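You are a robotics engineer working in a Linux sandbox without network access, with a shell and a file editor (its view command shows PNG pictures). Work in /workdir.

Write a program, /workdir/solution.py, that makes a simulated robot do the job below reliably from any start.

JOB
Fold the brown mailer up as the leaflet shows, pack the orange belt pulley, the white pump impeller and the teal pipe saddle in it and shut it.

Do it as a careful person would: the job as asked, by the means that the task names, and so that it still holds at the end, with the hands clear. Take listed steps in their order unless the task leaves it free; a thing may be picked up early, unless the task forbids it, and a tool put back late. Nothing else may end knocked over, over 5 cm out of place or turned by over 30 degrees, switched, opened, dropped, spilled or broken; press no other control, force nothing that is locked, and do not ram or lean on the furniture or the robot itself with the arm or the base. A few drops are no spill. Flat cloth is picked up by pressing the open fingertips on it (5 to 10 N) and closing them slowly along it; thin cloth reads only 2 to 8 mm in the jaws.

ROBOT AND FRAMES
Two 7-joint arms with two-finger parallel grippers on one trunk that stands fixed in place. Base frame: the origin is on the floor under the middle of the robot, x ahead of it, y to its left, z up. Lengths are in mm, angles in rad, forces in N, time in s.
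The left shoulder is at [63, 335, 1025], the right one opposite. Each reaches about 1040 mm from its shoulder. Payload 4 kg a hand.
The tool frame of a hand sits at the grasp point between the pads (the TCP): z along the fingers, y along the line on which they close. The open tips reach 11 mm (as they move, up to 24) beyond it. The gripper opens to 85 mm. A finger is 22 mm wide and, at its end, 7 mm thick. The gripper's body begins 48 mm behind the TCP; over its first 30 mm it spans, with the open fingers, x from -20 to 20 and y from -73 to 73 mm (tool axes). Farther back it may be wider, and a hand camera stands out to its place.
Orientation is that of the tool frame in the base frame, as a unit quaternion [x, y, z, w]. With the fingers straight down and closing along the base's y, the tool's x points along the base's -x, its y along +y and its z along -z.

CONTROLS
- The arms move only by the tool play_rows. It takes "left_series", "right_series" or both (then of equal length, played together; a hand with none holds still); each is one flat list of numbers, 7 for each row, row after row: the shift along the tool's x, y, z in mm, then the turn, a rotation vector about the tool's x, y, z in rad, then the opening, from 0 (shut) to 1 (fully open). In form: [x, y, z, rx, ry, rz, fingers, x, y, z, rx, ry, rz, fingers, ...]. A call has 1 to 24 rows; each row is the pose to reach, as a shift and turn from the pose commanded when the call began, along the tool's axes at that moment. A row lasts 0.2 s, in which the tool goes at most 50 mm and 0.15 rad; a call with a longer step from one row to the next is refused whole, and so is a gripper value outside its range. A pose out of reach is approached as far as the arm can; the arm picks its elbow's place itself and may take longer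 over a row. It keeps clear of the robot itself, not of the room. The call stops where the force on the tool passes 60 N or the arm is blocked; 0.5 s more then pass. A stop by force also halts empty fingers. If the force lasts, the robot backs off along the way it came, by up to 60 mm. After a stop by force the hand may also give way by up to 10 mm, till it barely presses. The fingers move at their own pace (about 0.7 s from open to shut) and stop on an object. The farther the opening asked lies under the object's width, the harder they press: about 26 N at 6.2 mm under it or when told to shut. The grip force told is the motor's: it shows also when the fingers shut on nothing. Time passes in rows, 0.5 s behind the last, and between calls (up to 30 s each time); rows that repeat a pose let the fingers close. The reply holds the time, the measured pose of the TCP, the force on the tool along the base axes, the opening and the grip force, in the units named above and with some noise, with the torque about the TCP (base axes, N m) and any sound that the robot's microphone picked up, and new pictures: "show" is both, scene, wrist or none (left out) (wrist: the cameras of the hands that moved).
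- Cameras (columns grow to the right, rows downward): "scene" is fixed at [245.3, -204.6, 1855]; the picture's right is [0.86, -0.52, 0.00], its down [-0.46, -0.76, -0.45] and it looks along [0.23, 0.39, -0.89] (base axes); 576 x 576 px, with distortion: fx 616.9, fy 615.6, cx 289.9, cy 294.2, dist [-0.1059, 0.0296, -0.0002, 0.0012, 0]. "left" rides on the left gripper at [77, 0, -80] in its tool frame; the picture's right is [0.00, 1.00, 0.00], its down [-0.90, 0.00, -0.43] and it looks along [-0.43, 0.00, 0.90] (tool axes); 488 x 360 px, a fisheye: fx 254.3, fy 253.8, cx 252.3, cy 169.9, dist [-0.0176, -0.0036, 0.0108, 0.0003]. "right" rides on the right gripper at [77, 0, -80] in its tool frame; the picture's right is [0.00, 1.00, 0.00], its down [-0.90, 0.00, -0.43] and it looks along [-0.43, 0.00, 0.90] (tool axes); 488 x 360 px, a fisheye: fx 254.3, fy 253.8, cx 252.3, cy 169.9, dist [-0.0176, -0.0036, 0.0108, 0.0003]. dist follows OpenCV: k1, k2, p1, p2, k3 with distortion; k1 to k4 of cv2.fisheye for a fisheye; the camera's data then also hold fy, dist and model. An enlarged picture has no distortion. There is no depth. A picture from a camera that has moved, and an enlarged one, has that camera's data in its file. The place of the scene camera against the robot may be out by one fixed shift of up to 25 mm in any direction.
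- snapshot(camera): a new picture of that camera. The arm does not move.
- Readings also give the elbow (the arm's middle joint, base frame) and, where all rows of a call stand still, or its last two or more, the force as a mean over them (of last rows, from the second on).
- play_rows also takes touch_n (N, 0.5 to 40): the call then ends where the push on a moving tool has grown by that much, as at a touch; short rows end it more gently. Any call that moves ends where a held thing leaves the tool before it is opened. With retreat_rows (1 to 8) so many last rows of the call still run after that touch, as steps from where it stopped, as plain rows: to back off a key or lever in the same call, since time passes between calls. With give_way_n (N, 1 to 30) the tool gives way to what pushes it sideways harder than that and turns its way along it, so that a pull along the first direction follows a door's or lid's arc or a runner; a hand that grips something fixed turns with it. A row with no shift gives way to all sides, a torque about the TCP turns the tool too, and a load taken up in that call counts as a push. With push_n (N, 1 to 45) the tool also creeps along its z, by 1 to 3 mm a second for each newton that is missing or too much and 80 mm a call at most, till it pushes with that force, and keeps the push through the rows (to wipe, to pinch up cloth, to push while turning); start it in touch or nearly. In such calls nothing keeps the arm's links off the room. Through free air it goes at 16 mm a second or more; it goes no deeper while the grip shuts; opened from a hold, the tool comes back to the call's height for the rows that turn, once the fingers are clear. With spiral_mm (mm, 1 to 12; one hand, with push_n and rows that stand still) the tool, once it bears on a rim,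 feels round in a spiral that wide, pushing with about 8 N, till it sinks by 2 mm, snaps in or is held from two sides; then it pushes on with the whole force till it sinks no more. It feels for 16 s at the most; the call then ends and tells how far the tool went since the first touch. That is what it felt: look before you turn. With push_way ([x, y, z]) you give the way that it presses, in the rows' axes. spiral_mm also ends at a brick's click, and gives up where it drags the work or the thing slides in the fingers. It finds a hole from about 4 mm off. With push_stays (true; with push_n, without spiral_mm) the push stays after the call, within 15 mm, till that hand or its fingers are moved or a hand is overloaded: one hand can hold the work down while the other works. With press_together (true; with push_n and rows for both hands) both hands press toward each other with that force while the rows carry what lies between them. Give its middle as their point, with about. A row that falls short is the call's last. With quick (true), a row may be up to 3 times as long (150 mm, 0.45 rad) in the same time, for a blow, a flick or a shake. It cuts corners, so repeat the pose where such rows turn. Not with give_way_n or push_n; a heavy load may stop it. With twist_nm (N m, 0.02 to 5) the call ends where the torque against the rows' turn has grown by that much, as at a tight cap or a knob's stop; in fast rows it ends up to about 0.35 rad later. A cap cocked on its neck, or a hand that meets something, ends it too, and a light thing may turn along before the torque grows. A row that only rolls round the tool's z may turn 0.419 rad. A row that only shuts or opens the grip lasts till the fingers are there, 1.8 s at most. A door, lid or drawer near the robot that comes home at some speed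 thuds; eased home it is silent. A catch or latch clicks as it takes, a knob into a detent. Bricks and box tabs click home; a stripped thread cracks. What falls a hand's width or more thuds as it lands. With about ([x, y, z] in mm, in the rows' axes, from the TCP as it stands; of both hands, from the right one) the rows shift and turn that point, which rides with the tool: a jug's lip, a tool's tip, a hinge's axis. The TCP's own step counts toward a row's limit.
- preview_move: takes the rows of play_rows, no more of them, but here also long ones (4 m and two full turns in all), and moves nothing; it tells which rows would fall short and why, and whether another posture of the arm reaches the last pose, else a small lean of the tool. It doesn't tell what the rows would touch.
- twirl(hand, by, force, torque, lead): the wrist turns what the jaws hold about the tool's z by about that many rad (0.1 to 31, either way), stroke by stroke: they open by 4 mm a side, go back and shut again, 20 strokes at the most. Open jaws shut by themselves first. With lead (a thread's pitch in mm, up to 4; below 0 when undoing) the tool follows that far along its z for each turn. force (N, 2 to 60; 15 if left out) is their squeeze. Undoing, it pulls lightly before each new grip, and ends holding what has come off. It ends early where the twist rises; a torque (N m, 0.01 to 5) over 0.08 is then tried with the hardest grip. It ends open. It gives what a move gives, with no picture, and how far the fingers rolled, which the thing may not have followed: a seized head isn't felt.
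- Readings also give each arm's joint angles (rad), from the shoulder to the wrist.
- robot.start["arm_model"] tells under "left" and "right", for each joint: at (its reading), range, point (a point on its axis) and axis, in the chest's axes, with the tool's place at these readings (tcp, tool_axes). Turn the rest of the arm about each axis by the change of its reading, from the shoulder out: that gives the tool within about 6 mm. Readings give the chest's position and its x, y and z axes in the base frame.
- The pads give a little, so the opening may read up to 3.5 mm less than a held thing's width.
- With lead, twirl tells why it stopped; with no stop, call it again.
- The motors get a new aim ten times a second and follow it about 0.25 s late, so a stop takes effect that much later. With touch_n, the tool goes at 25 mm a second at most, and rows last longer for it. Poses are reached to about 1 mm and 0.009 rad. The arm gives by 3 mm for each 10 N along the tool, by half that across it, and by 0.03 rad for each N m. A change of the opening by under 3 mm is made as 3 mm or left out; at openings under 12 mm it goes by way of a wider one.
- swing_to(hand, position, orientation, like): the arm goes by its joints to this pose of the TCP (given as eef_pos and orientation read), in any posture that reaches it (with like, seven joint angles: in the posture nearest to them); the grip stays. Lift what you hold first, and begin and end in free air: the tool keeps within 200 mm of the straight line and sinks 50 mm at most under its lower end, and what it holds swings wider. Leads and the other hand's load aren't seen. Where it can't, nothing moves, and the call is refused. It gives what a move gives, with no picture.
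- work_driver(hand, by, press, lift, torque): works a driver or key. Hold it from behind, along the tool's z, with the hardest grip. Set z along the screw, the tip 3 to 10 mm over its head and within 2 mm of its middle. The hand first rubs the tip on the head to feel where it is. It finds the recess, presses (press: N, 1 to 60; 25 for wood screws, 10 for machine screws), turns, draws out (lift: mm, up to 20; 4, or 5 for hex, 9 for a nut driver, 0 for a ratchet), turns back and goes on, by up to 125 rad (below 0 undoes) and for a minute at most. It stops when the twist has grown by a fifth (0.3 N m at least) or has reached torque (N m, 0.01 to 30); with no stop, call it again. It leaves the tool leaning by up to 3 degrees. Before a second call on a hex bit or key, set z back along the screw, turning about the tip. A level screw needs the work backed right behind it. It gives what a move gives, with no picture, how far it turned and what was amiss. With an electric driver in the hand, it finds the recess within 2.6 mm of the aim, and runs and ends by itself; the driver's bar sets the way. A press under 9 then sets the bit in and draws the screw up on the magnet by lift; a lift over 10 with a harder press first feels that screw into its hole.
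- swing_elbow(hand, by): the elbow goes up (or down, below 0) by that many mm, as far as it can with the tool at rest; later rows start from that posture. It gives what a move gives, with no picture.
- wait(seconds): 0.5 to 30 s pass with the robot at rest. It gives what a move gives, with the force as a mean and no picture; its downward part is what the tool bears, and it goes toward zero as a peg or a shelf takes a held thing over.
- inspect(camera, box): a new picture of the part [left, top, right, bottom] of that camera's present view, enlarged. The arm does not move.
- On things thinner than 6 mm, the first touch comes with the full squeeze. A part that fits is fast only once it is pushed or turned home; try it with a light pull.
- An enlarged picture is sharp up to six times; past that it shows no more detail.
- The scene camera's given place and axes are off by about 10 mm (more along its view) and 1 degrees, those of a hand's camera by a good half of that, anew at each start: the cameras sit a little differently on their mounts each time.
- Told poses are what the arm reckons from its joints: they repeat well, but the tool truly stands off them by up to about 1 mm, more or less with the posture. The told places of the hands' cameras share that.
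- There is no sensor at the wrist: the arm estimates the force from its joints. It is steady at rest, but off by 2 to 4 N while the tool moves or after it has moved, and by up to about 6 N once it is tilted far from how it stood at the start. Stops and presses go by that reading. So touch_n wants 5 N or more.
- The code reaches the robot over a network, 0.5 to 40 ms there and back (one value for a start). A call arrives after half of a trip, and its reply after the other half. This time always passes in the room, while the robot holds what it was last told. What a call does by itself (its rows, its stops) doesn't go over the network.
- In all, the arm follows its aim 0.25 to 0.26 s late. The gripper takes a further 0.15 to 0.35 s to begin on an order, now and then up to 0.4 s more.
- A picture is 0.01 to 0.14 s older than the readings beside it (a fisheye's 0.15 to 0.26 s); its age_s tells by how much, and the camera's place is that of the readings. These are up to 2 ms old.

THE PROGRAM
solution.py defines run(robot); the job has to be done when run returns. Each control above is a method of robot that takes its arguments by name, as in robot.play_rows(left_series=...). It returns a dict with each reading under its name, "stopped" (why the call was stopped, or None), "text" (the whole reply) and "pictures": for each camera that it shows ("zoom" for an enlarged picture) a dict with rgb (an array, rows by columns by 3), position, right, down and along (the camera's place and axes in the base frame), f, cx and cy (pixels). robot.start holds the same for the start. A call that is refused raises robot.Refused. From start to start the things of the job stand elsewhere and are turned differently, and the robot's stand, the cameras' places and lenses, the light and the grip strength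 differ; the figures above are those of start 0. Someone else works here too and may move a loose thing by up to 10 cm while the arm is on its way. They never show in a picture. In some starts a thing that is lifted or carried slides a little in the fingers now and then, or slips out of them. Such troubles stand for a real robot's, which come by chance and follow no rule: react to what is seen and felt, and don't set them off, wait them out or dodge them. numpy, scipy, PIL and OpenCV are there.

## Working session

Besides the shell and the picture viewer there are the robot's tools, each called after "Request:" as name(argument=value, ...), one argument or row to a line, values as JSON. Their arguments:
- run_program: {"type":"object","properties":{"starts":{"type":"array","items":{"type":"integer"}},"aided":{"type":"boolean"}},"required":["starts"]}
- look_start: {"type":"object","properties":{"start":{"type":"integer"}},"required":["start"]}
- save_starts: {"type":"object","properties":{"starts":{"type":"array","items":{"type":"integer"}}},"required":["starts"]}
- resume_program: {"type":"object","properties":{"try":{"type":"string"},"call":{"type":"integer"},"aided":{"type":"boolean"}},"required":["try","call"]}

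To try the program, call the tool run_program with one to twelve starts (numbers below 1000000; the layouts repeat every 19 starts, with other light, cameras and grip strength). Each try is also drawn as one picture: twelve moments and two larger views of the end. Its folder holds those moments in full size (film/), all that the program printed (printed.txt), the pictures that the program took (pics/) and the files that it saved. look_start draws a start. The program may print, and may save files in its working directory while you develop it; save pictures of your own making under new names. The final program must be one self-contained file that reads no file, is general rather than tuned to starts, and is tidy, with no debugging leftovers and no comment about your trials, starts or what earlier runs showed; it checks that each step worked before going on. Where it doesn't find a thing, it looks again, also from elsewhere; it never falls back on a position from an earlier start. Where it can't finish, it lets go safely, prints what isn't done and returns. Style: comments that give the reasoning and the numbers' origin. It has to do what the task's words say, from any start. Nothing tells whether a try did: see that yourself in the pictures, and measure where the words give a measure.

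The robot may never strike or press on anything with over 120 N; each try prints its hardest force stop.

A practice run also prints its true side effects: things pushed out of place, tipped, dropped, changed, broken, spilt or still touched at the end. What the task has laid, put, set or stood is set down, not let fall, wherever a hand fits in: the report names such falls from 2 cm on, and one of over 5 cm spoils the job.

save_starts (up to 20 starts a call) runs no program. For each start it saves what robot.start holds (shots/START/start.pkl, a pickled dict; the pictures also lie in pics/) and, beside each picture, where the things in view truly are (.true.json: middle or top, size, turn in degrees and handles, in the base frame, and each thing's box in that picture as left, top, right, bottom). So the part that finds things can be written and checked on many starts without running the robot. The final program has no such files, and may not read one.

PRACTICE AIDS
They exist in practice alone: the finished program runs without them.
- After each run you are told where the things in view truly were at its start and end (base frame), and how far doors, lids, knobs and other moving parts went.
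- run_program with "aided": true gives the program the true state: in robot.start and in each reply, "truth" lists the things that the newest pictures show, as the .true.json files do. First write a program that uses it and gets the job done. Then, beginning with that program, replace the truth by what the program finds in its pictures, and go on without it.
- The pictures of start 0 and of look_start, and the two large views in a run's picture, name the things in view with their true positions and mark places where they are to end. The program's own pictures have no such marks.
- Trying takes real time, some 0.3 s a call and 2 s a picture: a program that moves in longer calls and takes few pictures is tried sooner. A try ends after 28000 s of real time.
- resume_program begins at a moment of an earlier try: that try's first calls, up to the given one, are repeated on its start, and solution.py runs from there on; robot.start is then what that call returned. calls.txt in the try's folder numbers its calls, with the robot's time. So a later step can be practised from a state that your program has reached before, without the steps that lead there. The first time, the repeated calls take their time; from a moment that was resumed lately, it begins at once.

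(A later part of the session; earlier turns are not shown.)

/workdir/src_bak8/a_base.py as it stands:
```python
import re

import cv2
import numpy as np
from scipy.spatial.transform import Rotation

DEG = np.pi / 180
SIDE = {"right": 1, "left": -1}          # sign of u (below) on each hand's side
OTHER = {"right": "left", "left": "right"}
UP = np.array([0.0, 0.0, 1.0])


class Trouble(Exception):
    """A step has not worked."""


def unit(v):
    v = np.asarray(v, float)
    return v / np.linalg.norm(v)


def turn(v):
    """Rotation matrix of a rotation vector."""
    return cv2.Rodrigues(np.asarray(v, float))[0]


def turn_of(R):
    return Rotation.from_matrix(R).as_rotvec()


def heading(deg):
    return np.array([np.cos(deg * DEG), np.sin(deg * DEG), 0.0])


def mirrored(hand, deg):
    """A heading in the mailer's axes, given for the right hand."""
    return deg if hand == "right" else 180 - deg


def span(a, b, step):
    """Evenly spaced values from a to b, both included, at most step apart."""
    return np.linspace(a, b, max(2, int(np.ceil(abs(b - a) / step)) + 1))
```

```bash
cd /workdir && cat src/a_base.py src/b_mailer.py src/c_arms.py
```

```text
"""Fold a roll-end mailer from its flat blank, pack three parts in it and shut it.

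The program keeps a model of the mailer: its place and the angle of every crease. The hands'
cameras bring it up to date before each fold, by fitting its silhouette to the card that they see,
and every pose of a hand is worked out from it. The scene camera is not used, as its place is known
too roughly for 3 mm card. Card springs back by nearly half, so each crease is bent well past its
final angle, while the other hand holds the mailer.

Lengths are in mm, and angles in degrees unless they are a joint's.
"""
import re
from functools import partial

import cv2
import numpy as np
from scipy.spatial.transform import Rotation

DEG = np.pi / 180
SIDE = {"right": 1, "left": -1}          # sign of u (below) on each hand's side
OTHER = {"right": "left", "left": "right"}
UP = np.array([0.0, 0.0, 1.0])


class Trouble(Exception):
    """A step has not worked."""


def unit(v):
    v = np.asarray(v, float)
    return v / np.linalg.norm(v)


def turn(v):
    """Rotation matrix of a rotation vector."""
    return cv2.Rodrigues(np.asarray(v, float))[0]


def turn_of(R):
    return Rotation.from_matrix(R).as_rotvec()


def heading(deg):
    return np.array([np.cos(deg * DEG), np.sin(deg * DEG), 0.0])


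def mirrored(hand, deg):
    """A heading in the mailer's axes, given for the right hand."""
    return deg if hand == "right" else 180 - deg


def span(a, b, step):
    """Evenly spaced values from a to b, both included, at most step apart."""
    return np.linspace(a, b, max(2, int(np.ceil(abs(b - a) / step)) + 1))


# ---------------------------------------------------------------- the mailer
# Its own axes: u along the long side, v toward the lid, z up from the table,
# with the origin under the middle of the floor panel. All sizes were measured
# on the flat blank.

CARD = 3.0
FLOOR_U, FLOOR_V = 88.3, 51.5            # creases round the floor
WALL = 68.0                              # crease to crease, all four walls
EAR_U, WING_U = 85.0, 77.0               # creases of the ears and the lid's wings
TOP_U, INNER_U = FLOOR_U + WALL, FLOOR_U + WALL + 7.0
LID_V, TUCK_V = FLOOR_V + WALL, 219.0


def both_sides(half):
    return half + [(-u, v) for u, v in half[::-1]]


def cut_panels():
    """name: (parent, point on the crease, its axis, outline on the flat blank)."""
    panels = {
        "floor": (None, None, None, both_sides([(FLOOR_U, -FLOOR_V), (FLOOR_U, FLOOR_V)])),
        "front": ("floor", (0, -FLOOR_V), (-1, 0), both_sides([(86.5, -LID_V), (86.5, -FLOOR_V)])),
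        "back": ("floor", (0, FLOOR_V), (1, 0), both_sides([(86.5, FLOOR_V), (86.5, LID_V)])),
        "lid": ("back", (0, LID_V), (1, 0), both_sides([(78.5, LID_V), (78.5, TUCK_V)])),
        "tuck": ("lid", (0, TUCK_V), (1, 0), both_sides(
            [(73.5, TUCK_V), (73.5, 259), (70.5, 270), (62.5, 278), (51.5, 281)])),
    }
    ear = [(EAR_U, 53.5), (131, 53.5), (135, 57), (135, 100), (110, 115.5), (EAR_U, 116.5)]
    flaps = [
        ("front ear", "front", EAR_U, [(u, -v) for u, v in ear[::-1]]),
        ("back ear", "back", EAR_U, ear),
        ("wing", "lid", WING_U, [(WING_U, 121), (86, 121.5), (100, 125.5), (113, 134),
                                 (126, 147), (138.5, 163.5), (138.5, 191), (WING_U, 213)]),
        ("outer", "floor", FLOOR_U, [(FLOOR_U, -52.5), (TOP_U, -52.5), (TOP_U, 52.5), (FLOOR_U, 52.5)]),
        ("top", "outer", TOP_U, [(TOP_U, -48), (INNER_U, -48), (INNER_U, 48), (TOP_U, 48)]),
        ("inner", "top", INNER_U, [(INNER_U, -48), (231, -45), (231, 45), (INNER_U, 48)]),
    ]
    for hand, s in SIDE.items():
        for name, parent, at, outline in flaps:
            if parent in ("outer", "top"):
                parent = f"{hand} {parent}"
            panels[f"{hand} {name}"] = (parent, (s * at, 0), (0, -s),
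                                        [(s * u, v) for u, v in outline[::s]])
    return panels


PANELS = cut_panels()
CREASES = [name for name in PANELS if name != "floor"]
RIM = np.array([(*point, 0.0) for *_, outline in PANELS.values()
                for a, b in zip(outline, outline[1:] + outline[:1]) for point in np.linspace(a, b, 4)])


class Mailer:
    """Where the mailer lies, and the angle of each crease (degrees from flat)."""

    def __init__(self, origin, yaw, angles=None):
        self.origin = np.array(origin, float)
        self.yaw = float(yaw)
        self.angles = dict.fromkeys(CREASES, 0.0)
        self.angles.update(angles or {})
        self.axes = turn(UP * self.yaw * DEG)
        self.frames = {"floor": (self.axes, self.at(0, 0, CARD / 2))}

    def bent(self, angles):
        return Mailer(self.origin, self.yaw, {**self.angles, **angles})

    def moved(self, shift, yaw=0.0):
        return Mailer(self.origin + shift, self.yaw + yaw, self.angles)

    def at(self, u, v, z):
        return self.origin + self.axes @ np.array([u, v, z], float)

    def local(self, point):
        return (point - self.origin) @ self.axes

    def between(self, goal, k):
        return self.moved((goal.origin - self.origin) * k, (goal.yaw - self.yaw) * k)

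    def frame(self, name):
        """Turn and shift that take flat (u, v, height over the card's middle) to the base frame."""
        if name not in self.frames:
            parent, point, axis, _ = PANELS[name]
            R, t = self.frame(parent)
            fold = turn(np.array([*axis, 0.0]) * self.angles[name] * DEG)
            point = np.array([*point, 0.0])
            self.frames[name] = R @ fold, t + R @ (point - fold @ point)
        return self.frames[name]

    def on(self, name, u, v, height=0.0):
        R, t = self.frame(name)
        return t + R @ np.array([u, v, height], float)

    def outline(self, name, height=0.0):
        R, t = self.frame(name)
        return np.array([(u, v, height) for u, v in PANELS[name][3]]) @ R.T + t

    def corners(self):
        """The corners of each panel, on both of its faces."""
        return [np.vstack([self.outline(name, h * CARD / 2) for h in (1, -1)]) for name in PANELS]

    def clearance(self, balls):
        """The least distance from some balls to the panels' rims."""
        outlines = [self.outline(name) for name in PANELS]
        rims = np.vstack([np.linspace(o, np.roll(o, 1, axis=0), 9).reshape(-1, 3) for o in outlines])
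        return np.min(np.linalg.norm(rims[:, None] - balls[:, :3], axis=2) - balls[:, 3])

    def attitude(self, lean, toward, camera):
        """As attitude(), with the headings counted from u."""
        return attitude(lean, toward + self.yaw, camera + self.yaw)

    def pose(self, point, lean=0, toward=0, camera=90, gap=0):
        return Pose(self.at(*point), self.attitude(lean, toward, camera), gap)

    def behind(self, name, u, v, axes):
        """The pose of a shut hand that touches the back of a panel at (u, v). The tip's edge or
        corner that stands out most does the touching."""
        normal = self.frame(name)[0][:, 2]
        facing, half = normal @ axes[:, :2], np.array([FINGER_X, FINGER_Y])
        contact = axes[:, :2] @ (np.clip(4 * facing, -1, 1) * half)
        contact += normal * (np.abs(facing) @ half - contact @ normal)
        return Pose(self.on(name, u, v, -CARD / 2) - contact, axes)


# ------------------------------------------------------------------ the arms

FINGER_X, FINGER_Y = 11.0, 6.6           # half width and thickness of a fingertip
OPEN = 85.0
FINGERS_DOWN = np.diag([1.0, -1.0, -1.0])


def finger_reach(gap):
    """How far the tips stand beyond the TCP: they swing on 57.5 mm links, from 11 (open) to 24."""
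    return np.sqrt(57.5 ** 2 - (gap / 2 - 5.5) ** 2) - 33.2


def attitude(lean, toward, camera):
    """Tool axes of a hand that leans from upright by lean toward a heading; camera is the
    heading of its camera before it leans (degrees)."""
    return turn(heading(toward + 90) * lean * DEG) @ turn(UP * camera * DEG) @ FINGERS_DOWN


class Pose:
    """A hand's pose: the point between its fingertips' ends, its axes and the jaws' gap."""

    def __init__(self, tip, axes, gap=0.0):
        self.tip, self.axes, self.gap = np.array(tip, float), axes, float(gap)

    @property
    def tcp(self):
        return self.tip - self.axes[:, 2] * finger_reach(self.gap)

    def moved(self, shift):
        return Pose(self.tip + shift, self.axes, self.gap)

    def back(self, distance):
        return self.moved(-distance * self.axes[:, 2])

    def jaws(self, gap):
        return Pose(self.tip, self.axes, gap)

    def raised(self, z):
        return self.moved(UP * max(0.0, z - self.tip[2]))

    def upright(self):
        axis = np.cross(UP, self.axes[:, 2])
        lean = np.arccos(np.clip(-self.axes[2, 2], -1, 1))
        return Pose(self.tip, turn(axis / np.sinc(lean / np.pi)) @ self.axes, self.gap)

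    def hinged(self, point, axis, deg):
        R = turn(axis * deg * DEG)
        return Pose(point + R @ (self.tip - point), R @ self.axes, self.gap)

    def riding(self, mailer, goal):
        """The same hold on a mailer that has gone to goal."""
        return self.hinged(mailer.origin, UP, goal.yaw - mailer.yaw).moved(goal.origin - mailer.origin)


def gaze(eye, target, camera):
    """The pose of an open hand whose camera, at eye, has target a little above the picture's
    middle, where the fingers do not hide it."""
    axes = attitude(0, 0, camera)
    ray, wanted = axes @ [-np.sin(16 * DEG), 0, np.cos(16 * DEG)], unit(target - eye)
    axis = np.cross(ray, wanted)
    axes = turn(axis * np.arccos(ray @ wanted) / np.linalg.norm(axis)) @ axes
    return Pose(eye + axes @ [-77, 0, 80 + finger_reach(OPEN)], axes, OPEN)


def hand_balls(pose):
    """Rows of x, y, z, radius: balls that cover a hand, with some room for a camera's error."""
    half, tip = pose.gap / 2, finger_reach(pose.gap)
    balls = [(0, 0, -75, 36), (83, 0, -92, 28), (55, 0, -165, 55)]
    balls += [(0, 0, z, 52) for z in range(-125, -330, -40)]
    for s in (1, -1):
        balls += [(0, s * (half + 3), tip - back, 15) for back in (6, 18, 30)]
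        balls += [(0, s * (half + 16), tip - 50, 23), (0, s * (half / 2 + 28), -62, 27)]
    balls = np.array(balls, float)
    return np.c_[balls[:, :3] @ pose.axes.T + pose.tcp, balls[:, 3]]


class Chain:
    """Kinematics of one arm, from the model that the robot gives."""

    def __init__(self, start, hand):
        model = start["arm_model"][hand]
        chest, at = np.array(start["chest axes"]).T, np.array(start["chest position"])
        self.side = SIDE[hand]
        self.zero, self.stops = np.array(model["at"]), np.array(model["range"])[:, 1]
        self.points = np.array(model["point"]) @ chest.T + at
        self.axes = np.array([unit(chest @ a) for a in model["axis"]])
        self.tcp = chest @ model["tcp"] + at
        self.tool = Rotation.from_matrix(chest @ np.array(model["tool_axes"]).T).as_matrix()

    def wrist(self, pose):
        return pose.tcp - np.linalg.norm(self.tcp - self.points[5]) * pose.axes[:, 2]

    def slack(self, pose):
        """How far the wrist is inside its range, 250 to 730 mm from the shoulder."""
        return 240 - abs(np.linalg.norm(self.wrist(pose) - self.points[1]) - 490)

    def roll(self, pose):
        """The camera's heading, counted from the line out from the shoulder. The wrist's stop lies
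        near 180 degrees."""
        out, camera = pose.tip - self.points[1], pose.axes[:, 0]
        return np.arctan2(np.cross(out, camera)[2], out[:2] @ camera[:2]) / DEG

    def rolling(self, start, goal):
        """A way that turns the hand about the upright without passing that stop."""
        roll = (self.roll(start) - self.roll(goal)) * DEG
        return [Pose(goal.tip + (start.tip - goal.tip) * k, turn(UP * roll * k) @ goal.axes, goal.gap)
                for k in (2 / 3, 1 / 3, 0)]

    def posture(self, pose, swivel):
        """Joint angles for a pose, with the elbow swivelled outward from the top by so many
        degrees. Each pair of joints points one link: upper arm, forearm, hand."""
        shoulder, elbow, wrist = self.points[1::2]
        upper, fore = np.linalg.norm(elbow - shoulder), np.linalg.norm(wrist - elbow)
        reach = self.wrist(pose) - shoulder
        distance, line = np.linalg.norm(reach), unit(reach)
        along = min(upper, (distance ** 2 + upper ** 2 - fore ** 2) / (2 * distance))
        aside = turn(line * self.side * swivel * DEG) @ unit(UP - line * line[2])
        first = line * along + aside * np.sqrt(upper ** 2 - along ** 2)
        links = [(self.axes[2] * (self.axes[2] @ (elbow - shoulder)), first),
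                 (self.axes[4] * (self.axes[4] @ (wrist - elbow)), reach - first),
                 (self.tool[:, 2], pose.axes[:, 2])]
        links = [link for link in links for _ in range(2)] + [(self.tool[:, 0], pose.axes[:, 0])]
        R, turns = np.eye(3), []
        for axis, (link, goal) in zip(self.axes, links):
            a, b = np.cross(axis, link), np.cross(axis, R.T @ goal)
            turns.append(np.arctan2(axis @ np.cross(a, b), a @ b))
            R = R @ turn(axis * turns[-1])
        joints = self.zero + turns
        # Shoulder and wrist can each bend two ways. Bent backward, as an arm may be at first, they
        # need half a turn more of the joints on either side, which brings those to their stops.
        for bend in (1, 5):
            if self.zero[bend] < 0:
                joints[bend - 1:bend + 2] = joints[bend - 1:bend + 2] * [1, -1, 1] + [np.pi, 0, np.pi]
        return (joints + np.pi) % (2 * np.pi) - np.pi

    def margin(self, joints, poses):
        """How near the joints come to their stops (rad) if the hand goes on through these poses
        by the least joint motion, as it does in rows. A low elbow counts as a stop, too."""
        least, poses = np.inf, list(poses)
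        for _ in range(600):
            R, t, points, axes = np.eye(3), np.zeros(3), [], []
            for point, axis, angle in zip(self.points, self.axes, joints - self.zero):
                points.append(R @ point + t)
                axes.append(R @ axis)
                R = R @ turn(axis * angle)
                t = points[-1] - R @ point
            least = min(least, *np.delete(self.stops - np.abs(joints), 3), (points[3][2] - 900) / 200)
            tcp = R @ self.tcp + t
            error = np.r_[(poses[0].tcp - tcp) / 300, turn_of(poses[0].axes @ (R @ self.tool).T)]
            if np.linalg.norm(error) < 0.03:
                poses.pop(0)
            if not poses or least < -0.3:
                break
            slopes = np.hstack([np.cross(axes, tcp - points) / 300, axes]).T
            joints = joints + slopes.T @ np.linalg.solve(slopes @ slopes.T + 1e-4 * np.eye(6),
                                                         error * min(1, 0.07 / np.linalg.norm(error)))
        return least

    def postures(self, poses):
        """Postures for the first pose, those first that suit the way through the others."""
        tight = []
        for swivel in (25, 45, 10, 65, -5, 85, -20, -35):
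            joints = self.posture(poses[0], swivel)
            margin = self.margin(joints, poses)
            if margin > 0.45:
                yield joints
            else:
                tight.append((margin, joints))
        yield from (joints for _, joints in sorted(tight, key=lambda pair: -pair[0]))


class Hands:
    """Moves both hands through poses given in the base frame."""

    def __init__(self, robot):
        self.robot = robot
        self.now = robot.start
        self.chains = {hand: Chain(robot.start, hand) for hand in SIDE}
        self.aim, self.clicks = {}, 0
        for hand in SIDE:
            self.take_reading(hand, self.now[f"{hand}_grip_width"])

    def call(self, control, **arguments):
        reply = getattr(self.robot, control)(**arguments)
        if "left_eef_pos" in reply:
            self.now = reply
            self.clicks += "heard: click" in reply["text"]
        return reply

    def measured(self, hand, gap=None):
        axes = Rotation.from_quat(self.now[f"{hand}_orientation"]).as_matrix()
        gap = min(OPEN, self.now[f"{hand}_grip_width"]) if gap is None else gap
        return Pose(self.now[f"{hand}_eef_pos"] + axes[:, 2] * finger_reach(gap), axes, gap)

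    def take_reading(self, hand, gap):
        self.aim[hand] = self.measured(hand, min(gap, OPEN))

    def rows_through(self, ways, step):
        """Poses 0.2 s apart along the ways, which the hands follow in step with each other."""
        rows = {hand: [] for hand in ways}
        last = {hand: self.aim[hand] for hand in ways}
        for i in range(max(map(len, ways.values()))):
            goal = {hand: way[min(i, len(way) - 1)] for hand, way in ways.items()}
            twist = {hand: turn_of(last[hand].axes.T @ goal[hand].axes) for hand in ways}
            n = int(np.ceil(max(max(np.linalg.norm(goal[h].tip - last[h].tip) / step,
                                    np.linalg.norm(twist[h]) / 0.13,
                                    abs(goal[h].gap - last[h].gap) / 20, 0.5) for h in ways)))
            for hand in ways:
                a, b = last[hand], goal[hand]
                rows[hand] += [Pose(a.tip + (b.tip - a.tip) * k, a.axes @ turn(twist[hand] * k),
                                    a.gap + (b.gap - a.gap) * k) for k in np.arange(1, n + 1) / n]
            last = goal
        return rows

    def go(self, ways, step=30.0, loose=False, roughly=False, **options):
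        """Follow ways ({hand: [poses]}) at step mm a row. True if a touch ended the move.
        Loose moves fold card between open jaws, where it may come and go as it likes.
        Rough ones are in free air, and may end where the arm reaches no farther."""
        rows = self.rows_through(ways, step)
        while any(rows.values()):
            series = {}
            for hand, poses in rows.items():
                base = self.aim[hand]
                series[f"{hand}_series"] = [
                    float(x) for p in poses[:24]
                    for x in (*base.axes.T @ (p.tcp - base.tcp), *turn_of(base.axes.T @ p.axes),
                              p.gap / OPEN)]
            reply = self.call("play_rows", **series, **options)
            stopped = reply["stopped"] or "".join(
                line for line in reply["text"].split("\n") if "out of reach" in line)
            if not stopped:
                self.aim.update({hand: poses[:24][-1] for hand, poses in rows.items()})
                rows = {hand: poses[24:] for hand, poses in rows.items()}
                continue
            row = re.search(r"row (\d+)", stopped)
            done = min(int(row.group(1)) if row else 1, *map(len, rows.values()))
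            # A stop sets the aim of both hands to where they are, so an idle hand has to press anew.
            left = {hand: rows[hand][done - 1:] if hand in rows else [self.aim[hand]] for hand in SIDE}
            for hand, poses in left.items():
                self.take_reading(hand, poses[0].gap)
            if "touch_n" in options and "as much as was asked" in stopped:
                return True
            if roughly and "out of reach" in stopped:
                return False
            if not (loose and "left the tool" in stopped):
                raise Trouble(stopped)
            rows = self.rows_through(left, step)
        return False

    def move(self, hand, *poses, **options):
        return self.go({hand: list(poses)}, **options)

    def jaws(self, hand, gap, **options):
        """Open or shut with the tips at rest. The fingers begin up to 0.75 s late."""
        self.move(hand, *[self.aim[hand].jaws(gap)] * 4, **options)

    def width(self, hand):
        return self.now[f"{hand}_grip_width"]

    def holds_card(self, hand, thickness=CARD):
        """The pads give a little, and a flap that lies aslant keeps them apart."""
        return 0.6 * thickness - 0.3 < self.width(hand) < thickness + 4

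    def wait(self, seconds):
        self.call("wait", seconds=seconds)

    def swing(self, hand, pose, *later):
        """Go to a pose by the joints. Rows alone let a joint drift into its stop, so each piece
        of work begins in a posture that suits its later poses."""
        def swung(joints):
            try:
                return self.call("swing_to", hand=hand, position=pose.tcp.tolist(), like=joints.tolist(),
                                 orientation=Rotation.from_matrix(pose.axes).as_quat().tolist())
            except self.robot.Refused as refusal:
                print(f"The {hand} arm tries another posture: {refusal}")
                return None

        postures = self.chains[hand].postures([pose, *later])
        best = next(postures)
        if not swung(best) and any(map(swung, postures)):
            swung(best)                  # from another posture there may be a way to it
        self.take_reading(hand, self.aim[hand].gap)
        self.move(hand, pose)

    def balls(self):
        """Balls that cover both hands and forearms."""
        balls = []
        for hand in SIDE:
            pose = self.measured(hand)
            forearm = np.linspace(self.chains[hand].wrist(pose), self.now[f"{hand}_elbow"], 6)
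            balls += [hand_balls(pose), np.c_[forearm, [70] * 6]]
        return np.vstack(balls)
```

```bash
cd /workdir && cat src/d_eyes.py src/f_job.py
```

```text
# ------------------------------------------------------------------ pictures
# Colours are taken relative to the bare table and divided by brightness, so light and shade
# drop out. "Warm" is red less blue: card 0.49, pulley 1.1, impeller 0.1, saddle -0.6.

CARD_WARM = 0.49
USUAL_TABLE = 750.0                      # only a first guess; the height is measured


class Camera:
    """What is learnt about a hand's camera: its colour cast, and the error of its mount
    (a shift in mm and a turn in degrees, in the camera's own axes)."""

    def __init__(self):
        self.cast = None
        self.mount = np.zeros(6)


class Picture:
    def __init__(self, shot, camera, balls):
        self.shot, self.camera = shot, camera
        rgb = shot["rgb"].astype(np.float32)
        if camera.cast is None:
            # The first picture shows mostly table, which is brighter than the floor.
            lit = rgb[rgb.mean(2) > np.median(rgb.mean(2))] + 1
            warm = (lit[:, 0] - lit[:, 2]) / lit.mean(1)
            table = np.median(lit[warm < np.percentile(warm, 30) + 0.1], axis=0)
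            camera.cast = (table / table.mean()).astype(np.float32)
        rgb /= camera.cast
        self.bright = rgb.mean(2) + 4        # the 4 keeps the grain of black parts from counting
        self.warm = (rgb[..., 0] - rgb[..., 2]) / self.bright
        self.green = (rgb[..., 1] - (rgb[..., 0] + rgb[..., 2]) / 2) / self.bright
        self.clear = self.clear_of(balls)

    def place(self, mount=None):
        """The camera's true position and axes."""
        mount = self.camera.mount if mount is None else mount
        told = np.array([self.shot[axis] for axis in ("right", "down", "along")]).T
        return self.shot["position"] + told @ mount[:3], told @ turn(mount[3:] * DEG)

    def pixels(self, rays):
        """Where rays, in the camera's axes, meet the fisheye picture."""
        out = np.hypot(rays[..., 0], rays[..., 1]) + 1e-9
        angle = np.arctan2(out, rays[..., 2])
        scale = angle * np.polyval([*self.shot["dist"][::-1], 1], np.minimum(angle, 1.3) ** 2) / out
        return ((rays[..., 0] * scale * self.shot["f"] + self.shot["cx"]).astype(np.float32),
                (rays[..., 1] * scale * self.shot["fy"] + self.shot["cy"]).astype(np.float32))

    def clear_of(self, balls):
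        """1 where neither the robot nor the lens's dark rim is in the way."""
        position, axes = self.place()
        rows, columns = np.indices(self.bright.shape)
        x, y = (columns - self.shot["cx"]) / self.shot["f"], (rows - self.shot["cy"]) / self.shot["fy"]
        angle = np.hypot(x, y)
        rays = np.dstack([x * np.sinc(angle / np.pi), y * np.sinc(angle / np.pi), np.cos(angle)])
        clear = angle < 1.0
        for ball in balls:
            middle = (ball[:3] - position) @ axes
            if middle @ middle > (ball[3] + 5) ** 2:        # not the camera's own ball
                clear &= rays @ middle < np.sqrt(middle @ middle - ball[3] ** 2)
        return clear.astype(np.float32)

    def sample(self, points, *layers):
        """The layers' values at a grid of points of the base frame."""
        position, axes = self.place()
        at = self.pixels((points - position) @ axes)
        return [cv2.remap(layer, *at, cv2.INTER_LINEAR) for layer in layers]


class Silhouette:
    """The card in a picture, redrawn without distortion round the place where the mailer is
    thought to be, at one pixel for so many of the camera's."""

    def __init__(self, picture, mailer, coarse, margin):
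        self.picture, self.focal = picture, picture.shot["f"] / coarse
        position, axes = picture.place()
        rays = (np.vstack(mailer.corners()) - position) @ axes
        ahead = unit((rays / np.linalg.norm(rays, axis=1)[:, None]).mean(0))
        across = unit(np.cross([0, 1, 0], ahead))
        self.aim = np.array([across, np.cross(ahead, across), ahead]).T
        flat = rays @ self.aim
        flat = flat[:, :2] / np.maximum(flat[:, 2:], 1)
        room = margin / np.linalg.norm(rays, axis=1).mean()
        self.corner, far = np.maximum(flat.min(0) - room, -1.4), np.minimum(flat.max(0) + room, 1.4)
        x, y = np.meshgrid(*(np.arange(a, b, 1 / self.focal) for a, b in zip(self.corner, far)))
        at = picture.pixels(np.dstack([x, y, np.ones_like(x)]) @ self.aim.T)
        known = picture.clear * (picture.warm < 1.7 * CARD_WARM)
        layers = np.dstack([np.clip(picture.warm / CARD_WARM * 1.6 - 0.3, 0, 1), known])
        layers = cv2.remap(cv2.blur(layers, (coarse | 1, coarse | 1)), *at, cv2.INTER_LINEAR)
        self.card, self.known = layers[..., 0], layers[..., 1] > 0.9

    def drawn(self, corners, mount=None):
        """The model's silhouette, drawn three times as fine and shrunk, for smooth edges."""
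        position, axes = self.picture.place(mount)
        canvas = np.zeros(np.multiply(self.card.shape, 3), np.uint8)
        for points in corners:
            rays = (points - position) @ axes @ self.aim
            at = (rays[:, :2] / np.maximum(rays[:, 2:], 10) - self.corner) * self.focal * 3 + 1
            cv2.fillConvexPoly(canvas, cv2.convexHull(np.int32(at * 16)), 255, shift=4)
        return cv2.resize(canvas, self.card.shape[::-1], interpolation=cv2.INTER_AREA) / np.float32(255)

    def misfit(self, corners, mount=None):
        return cv2.GaussianBlur((self.drawn(corners, mount) - self.card) * self.known, (0, 0), 1.2).ravel()


def cost(views, mailer):
    corners = mailer.corners()
    return sum(np.square(view.misfit(corners)).sum() for view in views)


def search_pose(pictures, mailer, reach, yaws):
    """The best of a coarse grid of poses round the given one."""
    views = [Silhouette(picture, mailer, 8, reach + 150) for picture in pictures]
    shifts = span(-reach, reach, 30)
    return min((mailer.moved([x, y, 0], yaw) for x in shifts for y in shifts for yaw in yaws),
               key=lambda candidate: cost(views, candidate))


def search_angles(pictures, mailer, creases):
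    """Try each crease over its whole range. One that hardly shows keeps its expected angle."""
    views = [Silhouette(picture, mailer, 2, 80) for picture in pictures]
    for name in creases:
        expected = mailer.angles[name]
        mailer = min((mailer.bent({name: angle}) for angle in [expected, *range(-10, 125, 10)]),
                     key=lambda m: cost(views, m) + 0.3 * abs(m.angles[name] - expected))
    return mailer


def fit(pictures, mailer, creases=(), height=False, cameras=(), levels=(6, 3, 1)):
    """Gauss-Newton fit of the mailer's pose and the named creases to its silhouettes, from coarse
    to fine; if asked, also of the table's height and the cameras' mounts."""
    n = 4 + len(creases)
    step = np.r_[0.7, 0.7, 0.7, 0.25, [0.8] * len(creases), ([0.7] * 3 + [0.15] * 3) * len(cameras)]
    doubt = np.r_[50, 50, 50, 20, [12] * len(creases), ([4] * 3 + [0.5] * 3) * len(cameras)]
    x = np.r_[np.zeros(n), np.ravel([camera.mount for camera in cameras])]

    def model(x):
        return mailer.moved(x[:3], x[3]).bent({c: mailer.angles[c] + a for c, a in zip(creases, x[4:])})

    for coarse in levels:
        views = [Silhouette(picture, model(x), coarse, 10 + 8 * coarse) for picture in pictures]
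        for _ in range(4 if coarse > 1 else 3):
            normal, pull = np.diag(doubt ** -2.0), x * doubt ** -2.0
            for view in views:
                own = [j for k, camera in enumerate(cameras) if camera is view.picture.camera
                       for j in range(n + 6 * k, n + 6 * k + 6)]
                free = [j for j in range(n) if j != 2 or height] + own

                def misfit(x):
                    return view.misfit(model(x).corners(), x[own] if own else None)

                nudges = np.diag(step * coarse)[free]
                slopes = np.array([(misfit(x + d) - misfit(x - d)) / (2 * d.sum()) for d in nudges])
                normal[np.ix_(free, free)] += slopes @ slopes.T
                pull[free] += slopes @ misfit(x)
            x -= np.linalg.solve(normal, pull)
            for k, camera in enumerate(cameras):
                camera.mount = x[n + 6 * k:n + 6 * k + 6].copy()
    return model(x)


def agreement(picture, mailer):
    """1 if the model covers just the card and has it inside its outline all round; 0 by chance."""
    view = Silhouette(picture, mailer, 1, 20)
    shape = np.uint8(view.drawn(mailer.corners()) > 0.5)
    inside, outside = (cv2.distanceTransform(mask, cv2.DIST_L2, 3) for mask in (shape, 1 - shape))
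    rim = (np.abs(inside + outside - 4.5) < 1) & view.known
    if rim.sum() < 400:
        return 0.0
    same = (view.card > 0.5) == (shape > 0)
    return min(2 * same[rim].mean() - 1, same[view.known & ((view.card > 0.5) | (shape > 0))].mean())


def grid(xs, ys, z):
    """Points of a level plane; the first index runs along x, the second along y."""
    return np.stack(np.meshgrid(xs, ys, [z], indexing="ij"), -1)[:, :, 0]


def find_blank(pictures):
    """A rough pose of the flat blank: the biggest patch of card, tried every way round."""
    points = grid(np.arange(150, 900, 6.0), np.arange(-500, 700, 6.0), USUAL_TABLE)
    card = np.zeros(points.shape[:2], np.uint8)
    for picture in pictures:
        warm, clear = picture.sample(points, picture.warm, picture.clear)
        card |= (np.abs(warm - CARD_WARM) < 0.2) & (clear > 0.9)
    depth = cv2.GaussianBlur(np.float32(card), (0, 0), 15)
    middle = points[np.unravel_index(depth.argmax(), depth.shape)]
    # The card's middle lies about 50 mm from the floor panel's, toward the lid.
    views = [Silhouette(picture, Mailer(middle, 0), 8, 200) for picture in pictures]
    rough = min((Mailer(middle - 50 * heading(yaw + 90), yaw) for yaw in range(-270, 90, 10)),
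                key=lambda candidate: cost(views, candidate))
    return search_pose(pictures, rough, 30, (-10, 0, 10))


def front_edge(pictures, mailer):
    """x of the table's near edge: the first step in brightness or colour, toward the robot, that
    runs right across the pictures. The median leaves out grain and the rims of other things."""
    xs, steps = np.arange(480, 100, -1.0), []
    for picture in pictures:
        bright, warm, green, clear = picture.sample(
            grid(xs, np.arange(-250, 500, 5.0), mailer.origin[2]),
            picture.bright, picture.warm, picture.green, picture.clear)
        looks = cv2.blur(np.dstack([np.log(bright + 1), 2 * warm, 2 * green]), (3, 3))
        bare = (clear > 0.9) & ((np.abs(warm) < 0.25) | (bright < 40))
        bare = cv2.erode(np.uint8(bare), np.ones((15, 3), np.uint8))[3:-3]
        steps.append(np.where(bare[..., None], np.abs(looks[6:] - looks[:-6]).sum(2, keepdims=True), np.nan))
    steps = np.hstack(steps)[..., 0]
    strength = np.array([np.nanmedian(row) if np.sum(row >= 0) > 100 else 0 for row in steps])
    marked = np.flatnonzero(strength > np.median(strength[:80]) + 0.08)
    if not len(marked):
        raise Trouble("the table's edge was not seen")
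    return xs[3 + marked[0] + np.argmax(strength[marked[0]:marked[0] + 8])]


class Room:
    """How far each spot of the table is from the nearest thing other than the mailer. The table
    is plain and its shadows are soft, so a sharp contour that several views share is a thing."""

    CELL = 4.0

    def __init__(self, pictures, mailer, edge):
        self.xs, self.ys = np.arange(100, 1000, self.CELL), np.arange(-600, 800, self.CELL)
        points = grid(self.xs, self.ys, mailer.origin[2])
        blank = np.zeros(points.shape[:2], np.uint8)
        for corners in mailer.corners():
            cv2.fillConvexPoly(blank, cv2.convexHull(np.int32(self.cells(corners)[:, ::-1])), 1)
        wide = np.ones((7, 7), np.uint8)
        votes, views = np.zeros_like(blank), np.zeros_like(blank)
        for picture in pictures:
            bright, warm, clear = picture.sample(points, picture.bright, picture.warm, picture.clear)
            contour = sum(cv2.morphologyEx(cv2.blur(layer, (2, 2)), cv2.MORPH_GRADIENT, np.ones((3, 3)))
                          for layer in (np.log(bright + 1), 0.5 * warm))
            seen = cv2.erode(clear, wide) > 0.9
            votes += cv2.dilate(np.uint8(contour > 0.2), np.ones((2, 2), np.uint8)) * seen
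            views += seen
        taken = np.uint8(votes >= np.maximum(0.4 * views, np.clip(views, 1, 2)))
        taken[(cv2.dilate(blank, wide) > 0) | (points[..., 0] < edge + 24)] = 0
        _, labels, sizes, _ = cv2.connectedComponentsWithStats(taken)
        taken[sizes[labels, cv2.CC_STAT_AREA] < 16] = 0         # specks
        self.distance = cv2.distanceTransform(1 - taken, cv2.DIST_L2, 3) * self.CELL

    def cells(self, points):
        return np.rint((points[..., :2] - [self.xs[0], self.ys[0]]) / self.CELL).astype(int)

    def clearance(self, points):
        cells = np.clip(self.cells(points), 0, np.subtract(self.distance.shape, 1))
        return self.distance[cells[..., 0], cells[..., 1]].min()


PART_HEIGHT = 16.0
PARTS = {"orange belt pulley": (46.0, 46.0), "white pump impeller": (48.0, 48.0),
         "teal pipe saddle": (52.0, 23.0)}          # length and width


def part_mask(picture, name, points):
    bright, warm, green, clear = picture.sample(points, picture.bright, picture.warm, picture.green,
                                                picture.clear)
    if "teal" in name:
        return np.uint8((warm < -0.2) & (green > 0.16)), clear
    if "orange" in name:
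        mask = (warm > 0.78) & (green < -0.08)
    else:
        # Vanes and their shadows make the impeller the only colourless thing that is rough all over.
        rough = cv2.blur(np.abs(cv2.Laplacian(cv2.blur(np.log(bright + 1), (2, 2)), -1, ksize=3)), (5, 5))
        ground = cv2.medianBlur(np.uint8(np.clip(bright, 0, 255)), 71)
        mask = (np.abs(warm - 0.1) < 0.15) & ((bright > 1.12 * ground) | (warm > 0.06) & (rough > 0.15))
    mask = np.uint8(mask & (clear > 0.9))
    for operation, size in ((cv2.MORPH_CLOSE, 5), (cv2.MORPH_OPEN, 13)):
        mask = cv2.morphologyEx(mask, operation, cv2.getStructuringElement(cv2.MORPH_ELLIPSE, (size, size)))
    return mask, clear


def find_part(picture, name, near, reach):
    """A part's middle and the heading of its broader side, or None. The search runs over a level
    square round near, drawn from above at 1.5 mm a pixel."""
    points = grid(*(np.arange(c - reach - 40, c + reach + 40, 1.5) for c in near[:2]), near[2] + 3)
    mask, clear = part_mask(picture, name, points)
    found = []
    for contour in cv2.findContours(mask, cv2.RETR_EXTERNAL, cv2.CHAIN_APPROX_NONE)[0]:
        (column, row), sides, angle = cv2.minAreaRect(contour)
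        error = np.abs(np.sort(sides)[::-1] * 1.5 - PARTS[name]).sum()
        if error > 22:
            continue
        patch = cv2.drawContours(np.zeros_like(mask), [contour], 0, 1, -1)
        if clear[cv2.dilate(patch, np.ones((5, 5))) > 0].min() > 0.9:
            middle = np.array([*points[0, 0, :2] + [1.5 * row, 1.5 * column], near[2]])
            facing = 90 * (sides[0] > sides[1]) + 90 - angle
            across, along = ((points[patch > 0] - middle) @ turn(UP * facing * DEG)).T[:2]
            found.append((error, middle, facing + 180 * (across @ along ** 2 < 0)))
    return min(found, key=lambda part: part[0])[1:] if found else None


# ------------------------------------------------------------------- the job

SQUARE = -90.0                           # the mailer is worked on with its lid away from the robot
NEAREST_RIM = 184.0                      # x; any nearer, the robot's base leaves the hand no room at the rim
FIRST_GRIP = 65.0                        # angle at which the front wall is first taken
WALK = 138.0, 118.0                      # the floor's and the front wall's angle as the back crease is set


class Job:
    def __init__(self, robot):
        self.hands = Hands(robot)
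        self.cameras = {hand: Camera() for hand in SIDE}
        self.box = self.room = self.edge = None
        self.bench = None                # where the mailer is put for packing and closing
        self.taken_from = None           # the grip on the part that is being carried

    # ---- getting about and looking

    def station(self, hand, axes=attitude(0, 0, 0), gap=OPEN):
        """A place out at the hand's own side of the mailer and higher than it, where the arm may
        swing. A hand that leans outward stays nearer."""
        out = np.array([0.0, -SIDE[hand], 0.0])
        tip = self.box.origin + out * (380 + 120 * axes[:, 2] @ out) + UP * 290
        tip[0] = np.clip(tip[0], 400, 470)
        return Pose(tip, axes, gap)

    def retire(self, hand):
        pose = self.hands.aim[hand].upright()
        self.hands.move(hand, self.station(hand, pose.axes, pose.gap), step=40, roughly=True)

    def ready(self, hand, *poses):
        """Turn a hand at its station for work that runs through these poses, and back."""
        self.retire(hand)
        start, end = (self.station(hand, pose.axes, pose.gap) for pose in (poses[0], poses[-1].upright()))
        self.hands.swing(hand, start, *poses, end)

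    def view(self, hand, camera):
        """From here a hand sees the whole mailer, at a slant that shows how its flaps stand."""
        return self.box.pose((0, 10, 45), 42, mirrored(hand, 0), camera).back(235)

    def peek(self, hand, camera, poses, creases=()):
        """Get ready for work at the hand's own side, and stop on the way in for a look."""
        self.ready(hand, self.view(hand, camera), *poses)
        self.hands.move(hand, self.view(hand, camera), step=40)
        self.look(hand, creases=creases)

    def until_folded(self, hand, creases, least, yielding):
        """Repeat a loop's body till its creases are seen to have kept at least so many degrees.
        The yielding ones may have shifted on the way."""
        for _ in range(3):
            yield
            self.hands.move(hand, self.view(hand, 90), step=40)
            pictures = self.look(hand, creases=yielding + creases)
            self.box = search_angles(pictures, self.box, creases)
            st('kept '+err(self))
            if min(self.box.angles[name] for name in creases) > least:
                return
        raise Trouble(f"the {' or the '.join(creases)} does not stay folded")

    def slack(self, hand, *poses):
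        return min(self.hands.chains[hand].slack(pose) for pose in poses)

    def photo(self, hand):
        self.hands.wait(0.5)             # a picture may be a quarter of a second old
        shot = self.hands.call("snapshot", camera=hand)["pictures"][hand]
        balls = self.hands.balls()
        if self.taken_from:
            balls = np.vstack([balls, [*self.hands.aim["right"].tip, 32]])
        return Picture(shot, self.cameras[hand], balls)

    def look(self, *hands, creases=()):
        """Bring the model up to date with what these hands see. If it does not match, search
        wider, and then again from farther off."""
        for farther in (0, 90):
            if farther:
                self.hands.go({hand: [self.hands.aim[hand].back(farther)] for hand in hands})
            pictures = [self.photo(hand) for hand in hands]
            box = self.box
            for wide in (False, True):
                if wide:
                    box = search_pose(pictures, self.box, 120, (-24, -12, 0, 12, 24))
                    box = search_angles(pictures, fit(pictures, box, levels=(6,)), creases)
                box = fit(pictures, box, creases)
                LOOK(self,pictures,box,wide,farther)
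                if np.mean([agreement(picture, box) for picture in pictures]) > 0.75:
                    self.box = box
                    return pictures
        raise Trouble("the mailer does not look as it should")

    def survey(self):
        """Find the blank, the table's height and edge and the free room, and calibrate the cameras."""
        hands, cameras = self.hands, list(self.cameras.values())
        for height in (440, 520, 480):
            for hand, s in SIDE.items():
                spot = np.array([480, 70 - s * 220, USUAL_TABLE])
                hands.swing(hand, gaze(spot + [-40, -s * 80, height], spot, 0))
            wide = [self.photo(hand) for hand in SIDE]
            self.box = fit(wide, find_blank(wide), height=True)
            if max(agreement(picture, self.box) for picture in wide) < 0.3:
                continue
            near = self.look_round()
            self.box = fit(near, self.box, height=True, cameras=cameras)
            if min(agreement(picture, self.box) for picture in near) > 0.7:
                break
            for camera in cameras:       # the blank has not lain still
                camera.mount = np.zeros(6)
        else:
            raise Trouble("the flat mailer was not found")
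        self.box = self.box.moved(UP * (self.feel_table() - self.box.origin[2]))
        self.box = fit(near, self.box, cameras=cameras, levels=(3, 1))
        self.edge = front_edge(wide + near, self.box)
        self.room = Room(wide + near, self.box, self.edge)

    def look_round(self):
        """Seen with the hand turned three ways, the blank shows how each camera is mounted."""
        pictures, middle = [], self.box.at(0, 50, 0)
        for hand, s in SIDE.items():
            self.hands.swing(OTHER[hand], self.station(OTHER[hand]))
            home = unit((self.hands.chains[hand].points[1] - middle) * [1, 1, 0])
            for camera in (0, -s * 65, s * 85):
                for nearer in range(40, 300, 20):
                    pose = gaze(middle + UP * 350 + home * nearer + heading(camera) * 30, middle, camera)
                    if self.slack(hand, pose) > 30:
                        break
                self.hands.swing(hand, pose)
                pictures.append(self.photo(hand))
        return pictures

    def feel_table(self):
        """The pictures give the table's height only to 5 mm; a touch on the floor panel does better."""
        spot = Pose(self.box.origin, attitude(0, 0, 0))
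        self.hands.swing("left", spot.back(150))
        self.hands.move("left", spot.back(20))
        if not self.hands.move("left", spot.back(-12), step=2, touch_n=6):
            raise Trouble("the table was not felt")
        height = self.hands.measured("left").tip[2] - CARD
        self.hands.move("left", spot.back(150))
        return height

    # ---- finding room

    def crowding(self, way, points=RIM):
        """How much points of the mailer lack of 15 mm of room on a way, and of 25 at its end."""
        room = [self.room.clearance(points @ box.axes.T + box.origin) for box in way]
        return 4 * max(15 - min(room), 0) + 2 * max(25 - room[-1], 0)

    def want(self, poses):
        """How much the arms lack of an easy reach to these poses ({hand: [poses]})."""
        least = np.array([self.slack(hand, *poses[hand]) for hand in poses])
        return np.sum(0.2 * np.maximum(50 - least, 0) + 3 * np.maximum(15 - least, 0))

    def square_at(self, x, y):
        return Mailer([x, y, self.box.origin[2]], SQUARE, self.box.angles)
```

```bash
cd /workdir && cat dev/z2.py mk2.sh mkfinal.sh lg.sh lf.sh; cat dev/drv.py
```

```text
def DROP(where):
    """the next put() loses its part: where = fraction of way_in, or 'shove' (left hand shifts the mailer after the look)"""
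    def stage(job):
        hands=job.hands; put=Job.put; look=Job.look
        def once(self,name,grip,middle):
            Job.put=put
            if where=='shove':
                def shoved(self,*a,**k):
                    Job.look=look; r=look(self,*a,**k); b=self.box
                    self.ready('left',b.pose((-110,0,25),55,180,90))
                    hands.move('left',b.pose((-130,0,25),55,180,90),step=30); hands.move('left',b.pose((-10,0,25),55,180,90),step=8)
                    hands.move('left',b.pose((-130,0,25),55,180,90),step=30); self.retire('left'); return r
                Job.look=shoved; return put(self,name,grip,middle)
            way=self.way_in(hands.aim['right']); hands.move('right',*way[:where],step=30)
            g=hands.aim['right'].gap; hands.jaws('right',g+18,loose=True); hands.wait(1); hands.jaws('right',g,loose=True)
            SPY.note(SPY.snapshot(camera='scene')); log('dropped',name,SPY.T[name]['centre'],SPY.T[name].get('tilt'))
            raise Trouble('left the tool (test)')
        Job.put=once
    return stage
P1,P2,P3=[('pack',n) for n in PARTS]

def DROP2(u,v,z=90):
    """the next put() loses its part over (u,v)"""
    def stage(job):
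        hands=job.hands; put=Job.put
        def once(self,name,grip,middle):
            Job.put=put
            g=hands.aim['right'].gap
            hands.move('right',*self.way_in(hands.aim['right']),self.box.pose((u,v,z),15,-90,-90,g),step=30)
            hands.jaws('right',g+18,loose=True); hands.wait(1); hands.jaws('right',g,loose=True)
            SPY.note(SPY.snapshot(camera='right')); m=SPY.mailer(); log('dropped',name,m.local(np.array(SPY.T[name]['centre'])),SPY.T[name].get('tilt'))
            raise Trouble('left the tool (test)')
        Job.put=once
    return stage
REST=ALL[ALL.index(P3)+1:]

def DRAG(name,goal,press=2.0):
    def stage(job):
        hands=job.hands
        def where(tag):
            SPY.note(SPY.snapshot(camera='right')); m=SPY.mailer(); st('%s %s tilt %s'%(tag,m.local(np.array(SPY.T[name]['centre'])),SPY.T[name].get('tilt'))); return m.local(np.array(SPY.T[name]['centre']))
        at=where('before'); mid=(at[:2]+goal)/2
        lean=np.array([-0.56*mid[0],-0.75*max(mid[1],0)])
        p=job.box.pose((at[0],at[1],19),np.linalg.norm(lean),np.arctan2(lean[1],lean[0])/DEG,-90,0)
        hands.move('right',p.back(95),p.back(20),step=20)
        log(hands.move('right',p.moved(-8*UP),step=3,touch_n=6)); where('touched')
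        p=hands.aim['right'].moved(-press*UP); hands.move('right',p); where('pressed')
        hands.move('right',p.moved(job.box.axes[:,:2]@(goal-at[:2])),step=4); where('dragged')
        hands.move('right',hands.aim['right'].back(95),job.over(job.box),step=15); where('after')
    return stage
#!/bin/bash
# usage: mk2.sh "python list of stages" ["('057_start3',call)"]
(cat src/[a-y]_*.py dev/model.py dev/geo.py dev/aid.py dev/drv.py dev/z.py dev/z2.py; echo "def run(robot): drive(robot,$1,${2:-None})") > solution.py; python3 -m py_compile solution.py
#!/bin/bash
# builds the final, self-contained solution.py from src (debug lines stripped)
cat src/[a-y]_*.py | grep -vE "^\s*(st\(|LOOK\(|m=SPY)" > solution.py; python3 -m py_compile solution.py && ! grep -nE "SPY|err\(|LOOK" solution.py; wc -l solution.py
#!/bin/bash
# lg.sh [s|a] [grep pattern]: logs of the newest run (all its starts)
n=$(ls runs | tail -1 | cut -d_ -f1); date +%T
for d in runs/${n}_*; do echo "--- $d"
if [ "$1" = s ]; then sed -E 's/ (rfe|rbe|lfe|lbe|ro|lo|rt|lt|ri|li)[=~][0-9]+//g' $d/log.txt; else cat $d/log.txt; fi | grep -E "${2:-.}" | cut -c1-330; head -c 600 $d/printed.txt 2>/dev/null; done
#!/bin/bash
# lf.sh [n last lines] [run number]: warnings and the end of each log
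n=${2:-$(ls runs | tail -1 | cut -d_ -f1)}; date +%T
for d in runs/${n}_*; do echo "--- $d"; grep -E "^   #" $d/log.txt | grep -v "heard: click" | sed 's/; the commanded pose is now the measured one//' | cut -c1-150; grep -vE "^   #" $d/log.txt | tail -${1:-2} | sed -E 's/ d\[[-0-9,]*\]//g' | cut -c1-340;  head -c 400 $d/printed.txt 2>/dev/null; done

# ---- dev driver
import time,traceback,glob,os
PICS=[]
_photo=Job.photo
def photo(self,hand):
    p=_photo(self,hand); PICS.append(dict(shot=p.shot,hand=hand,balls=self.hands.balls(),n=SPY.n,truth={k:v for k,v in SPY.T.items()},seen=set(SPY.seen),mount=self.cameras[hand].mount.copy(),box=self.box and (self.box.origin,self.box.yaw,self.box.angles))); return p
Job.photo=photo
_postures=Chain.postures
def postures(self,poses):
    import itertools
    J=_postures(self,poses); j=next(J); m=self.margin(j,poses); J=itertools.chain([j],J)
    if m<0.12: log('   #%d margin %.2f %s'%(SPY.n,m,[f.name for f in traceback.extract_stack()[-5:-2]]))
    return J
Chain.postures=postures
ALL=['survey','take_front_wall','fold_back_wall','make_room_for_sides','overbend_back_wall',('fold_ears','left'),('hand_over','left'),('fold_ears','right'),('nudge_back_wall','right'),('fold_side','right'),('take_side','right'),('let_go','left'),('fold_side','left'),'make_room_for_packing']+[('pack',n) for n in PARTS]+[('retire','right'),('take_side','left'),'back_to_bench','bend_tuck',('fold_wing','right'),('take_side','right'),('let_go','left'),('fold_wing','left'),'press_left_wall',('let_go','right'),'shut_lid',('retire','left'),('retire','right')]
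def st(tag):
    if 'brown mailer' in SPY.T: SPY.st(tag)
    else: log('#%d'%SPY.n,tag)
def err(job):
    if 'brown mailer' not in SPY.T or job.box is None: return ''
    m=SPY.mailer(); b=job.box
    return 'err %s %.1f %s'%((m.axes.T@(b.origin-m.origin)).round(1).tolist(),b.yaw-m.yaw,{n:round(b.angles[n]-m.angles[n]) for n in CREASES if abs(b.angles[n]-m.angles[n])>2.5 and n in SPY.seen})
def plain(x):
    if type(x).__name__ in('Pose','Mailer','Camera','Room'): return ('@'+type(x).__name__,{k:plain(v) for k,v in x.__dict__.items()})
    if isinstance(x,dict): return {k:plain(v) for k,v in x.items()}
    if isinstance(x,list): return [plain(v) for v in x]
    return x
def unplain(x):
    if isinstance(x,tuple) and len(x)==2 and isinstance(x[0],str) and x[0][:1]=='@':
        c=globals()[x[0][1:]]; o=c.__new__(c); o.__dict__.update({k:unplain(v) for k,v in x[1].items()}); return o
    if isinstance(x,dict): return {k:unplain(v) for k,v in x.items()}
    if isinstance(x,list): return [unplain(v) for v in x]
    return x
DEPTH=[0]
def wrap(name):
    f=getattr(Job,name)
    def g(job,*a):
        t=time.time(); DEPTH[0]+=1
        try: r=f(job,*a)
        except Exception as e:
            if DEPTH[0]==1:
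                st('FAILED'); log(''.join(traceback.format_exc().splitlines(True)[-9:]) if not isinstance(e,Trouble) else repr(e)+' '+' '.join(f.name+':%d'%f.lineno for f in traceback.extract_tb(e.__traceback__)))
            raise
        finally: DEPTH[0]-=1
        if DEPTH[0]==0:
            st('== '+' '.join([name,*map(str,a)])+' %.0fs '%(time.time()-t)+err(job))
            pickle.dump(plain({**{k:v for k,v in job.__dict__.items() if k!='hands'},'aim':job.hands.aim,'T':SPY.T}),open('state_%d.pkl'%SPY.n,'wb'))
        return r
    setattr(Job,name,g)
for name in {s[0] if isinstance(s,tuple) else s for s in ALL}: wrap(name)
_init=Job.__init__
def init(self,robot):
    global JOB
    _init(self,robot); JOB=self
Job.__init__=init
_run=run
def drive(robot,stages,resume=None):
    global SPY
    SPY=Spy(robot)
    if stages is ALL and not resume: _run(SPY)
    else:
        job=Job(SPY)
        if resume:
            S=unplain(pickle.load(open(glob.glob('/workdir/runs/%s*/state_%d.pkl'%resume)[0],'rb'))); SPY.n=resume[1]; SPY.T={**S.pop('T'),**SPY.T}; job.hands.aim=S.pop('aim'); job.__dict__.update(S)
        try:
            for s in stages:
                if callable(s): s(job); continue
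                s=s if isinstance(s,tuple) else (s,)
                getattr(job,s[0])(*s[1:])
        except Exception as e: log(repr(e))
    pickle.dump(PICS,open('pics.pkl','wb'))
```

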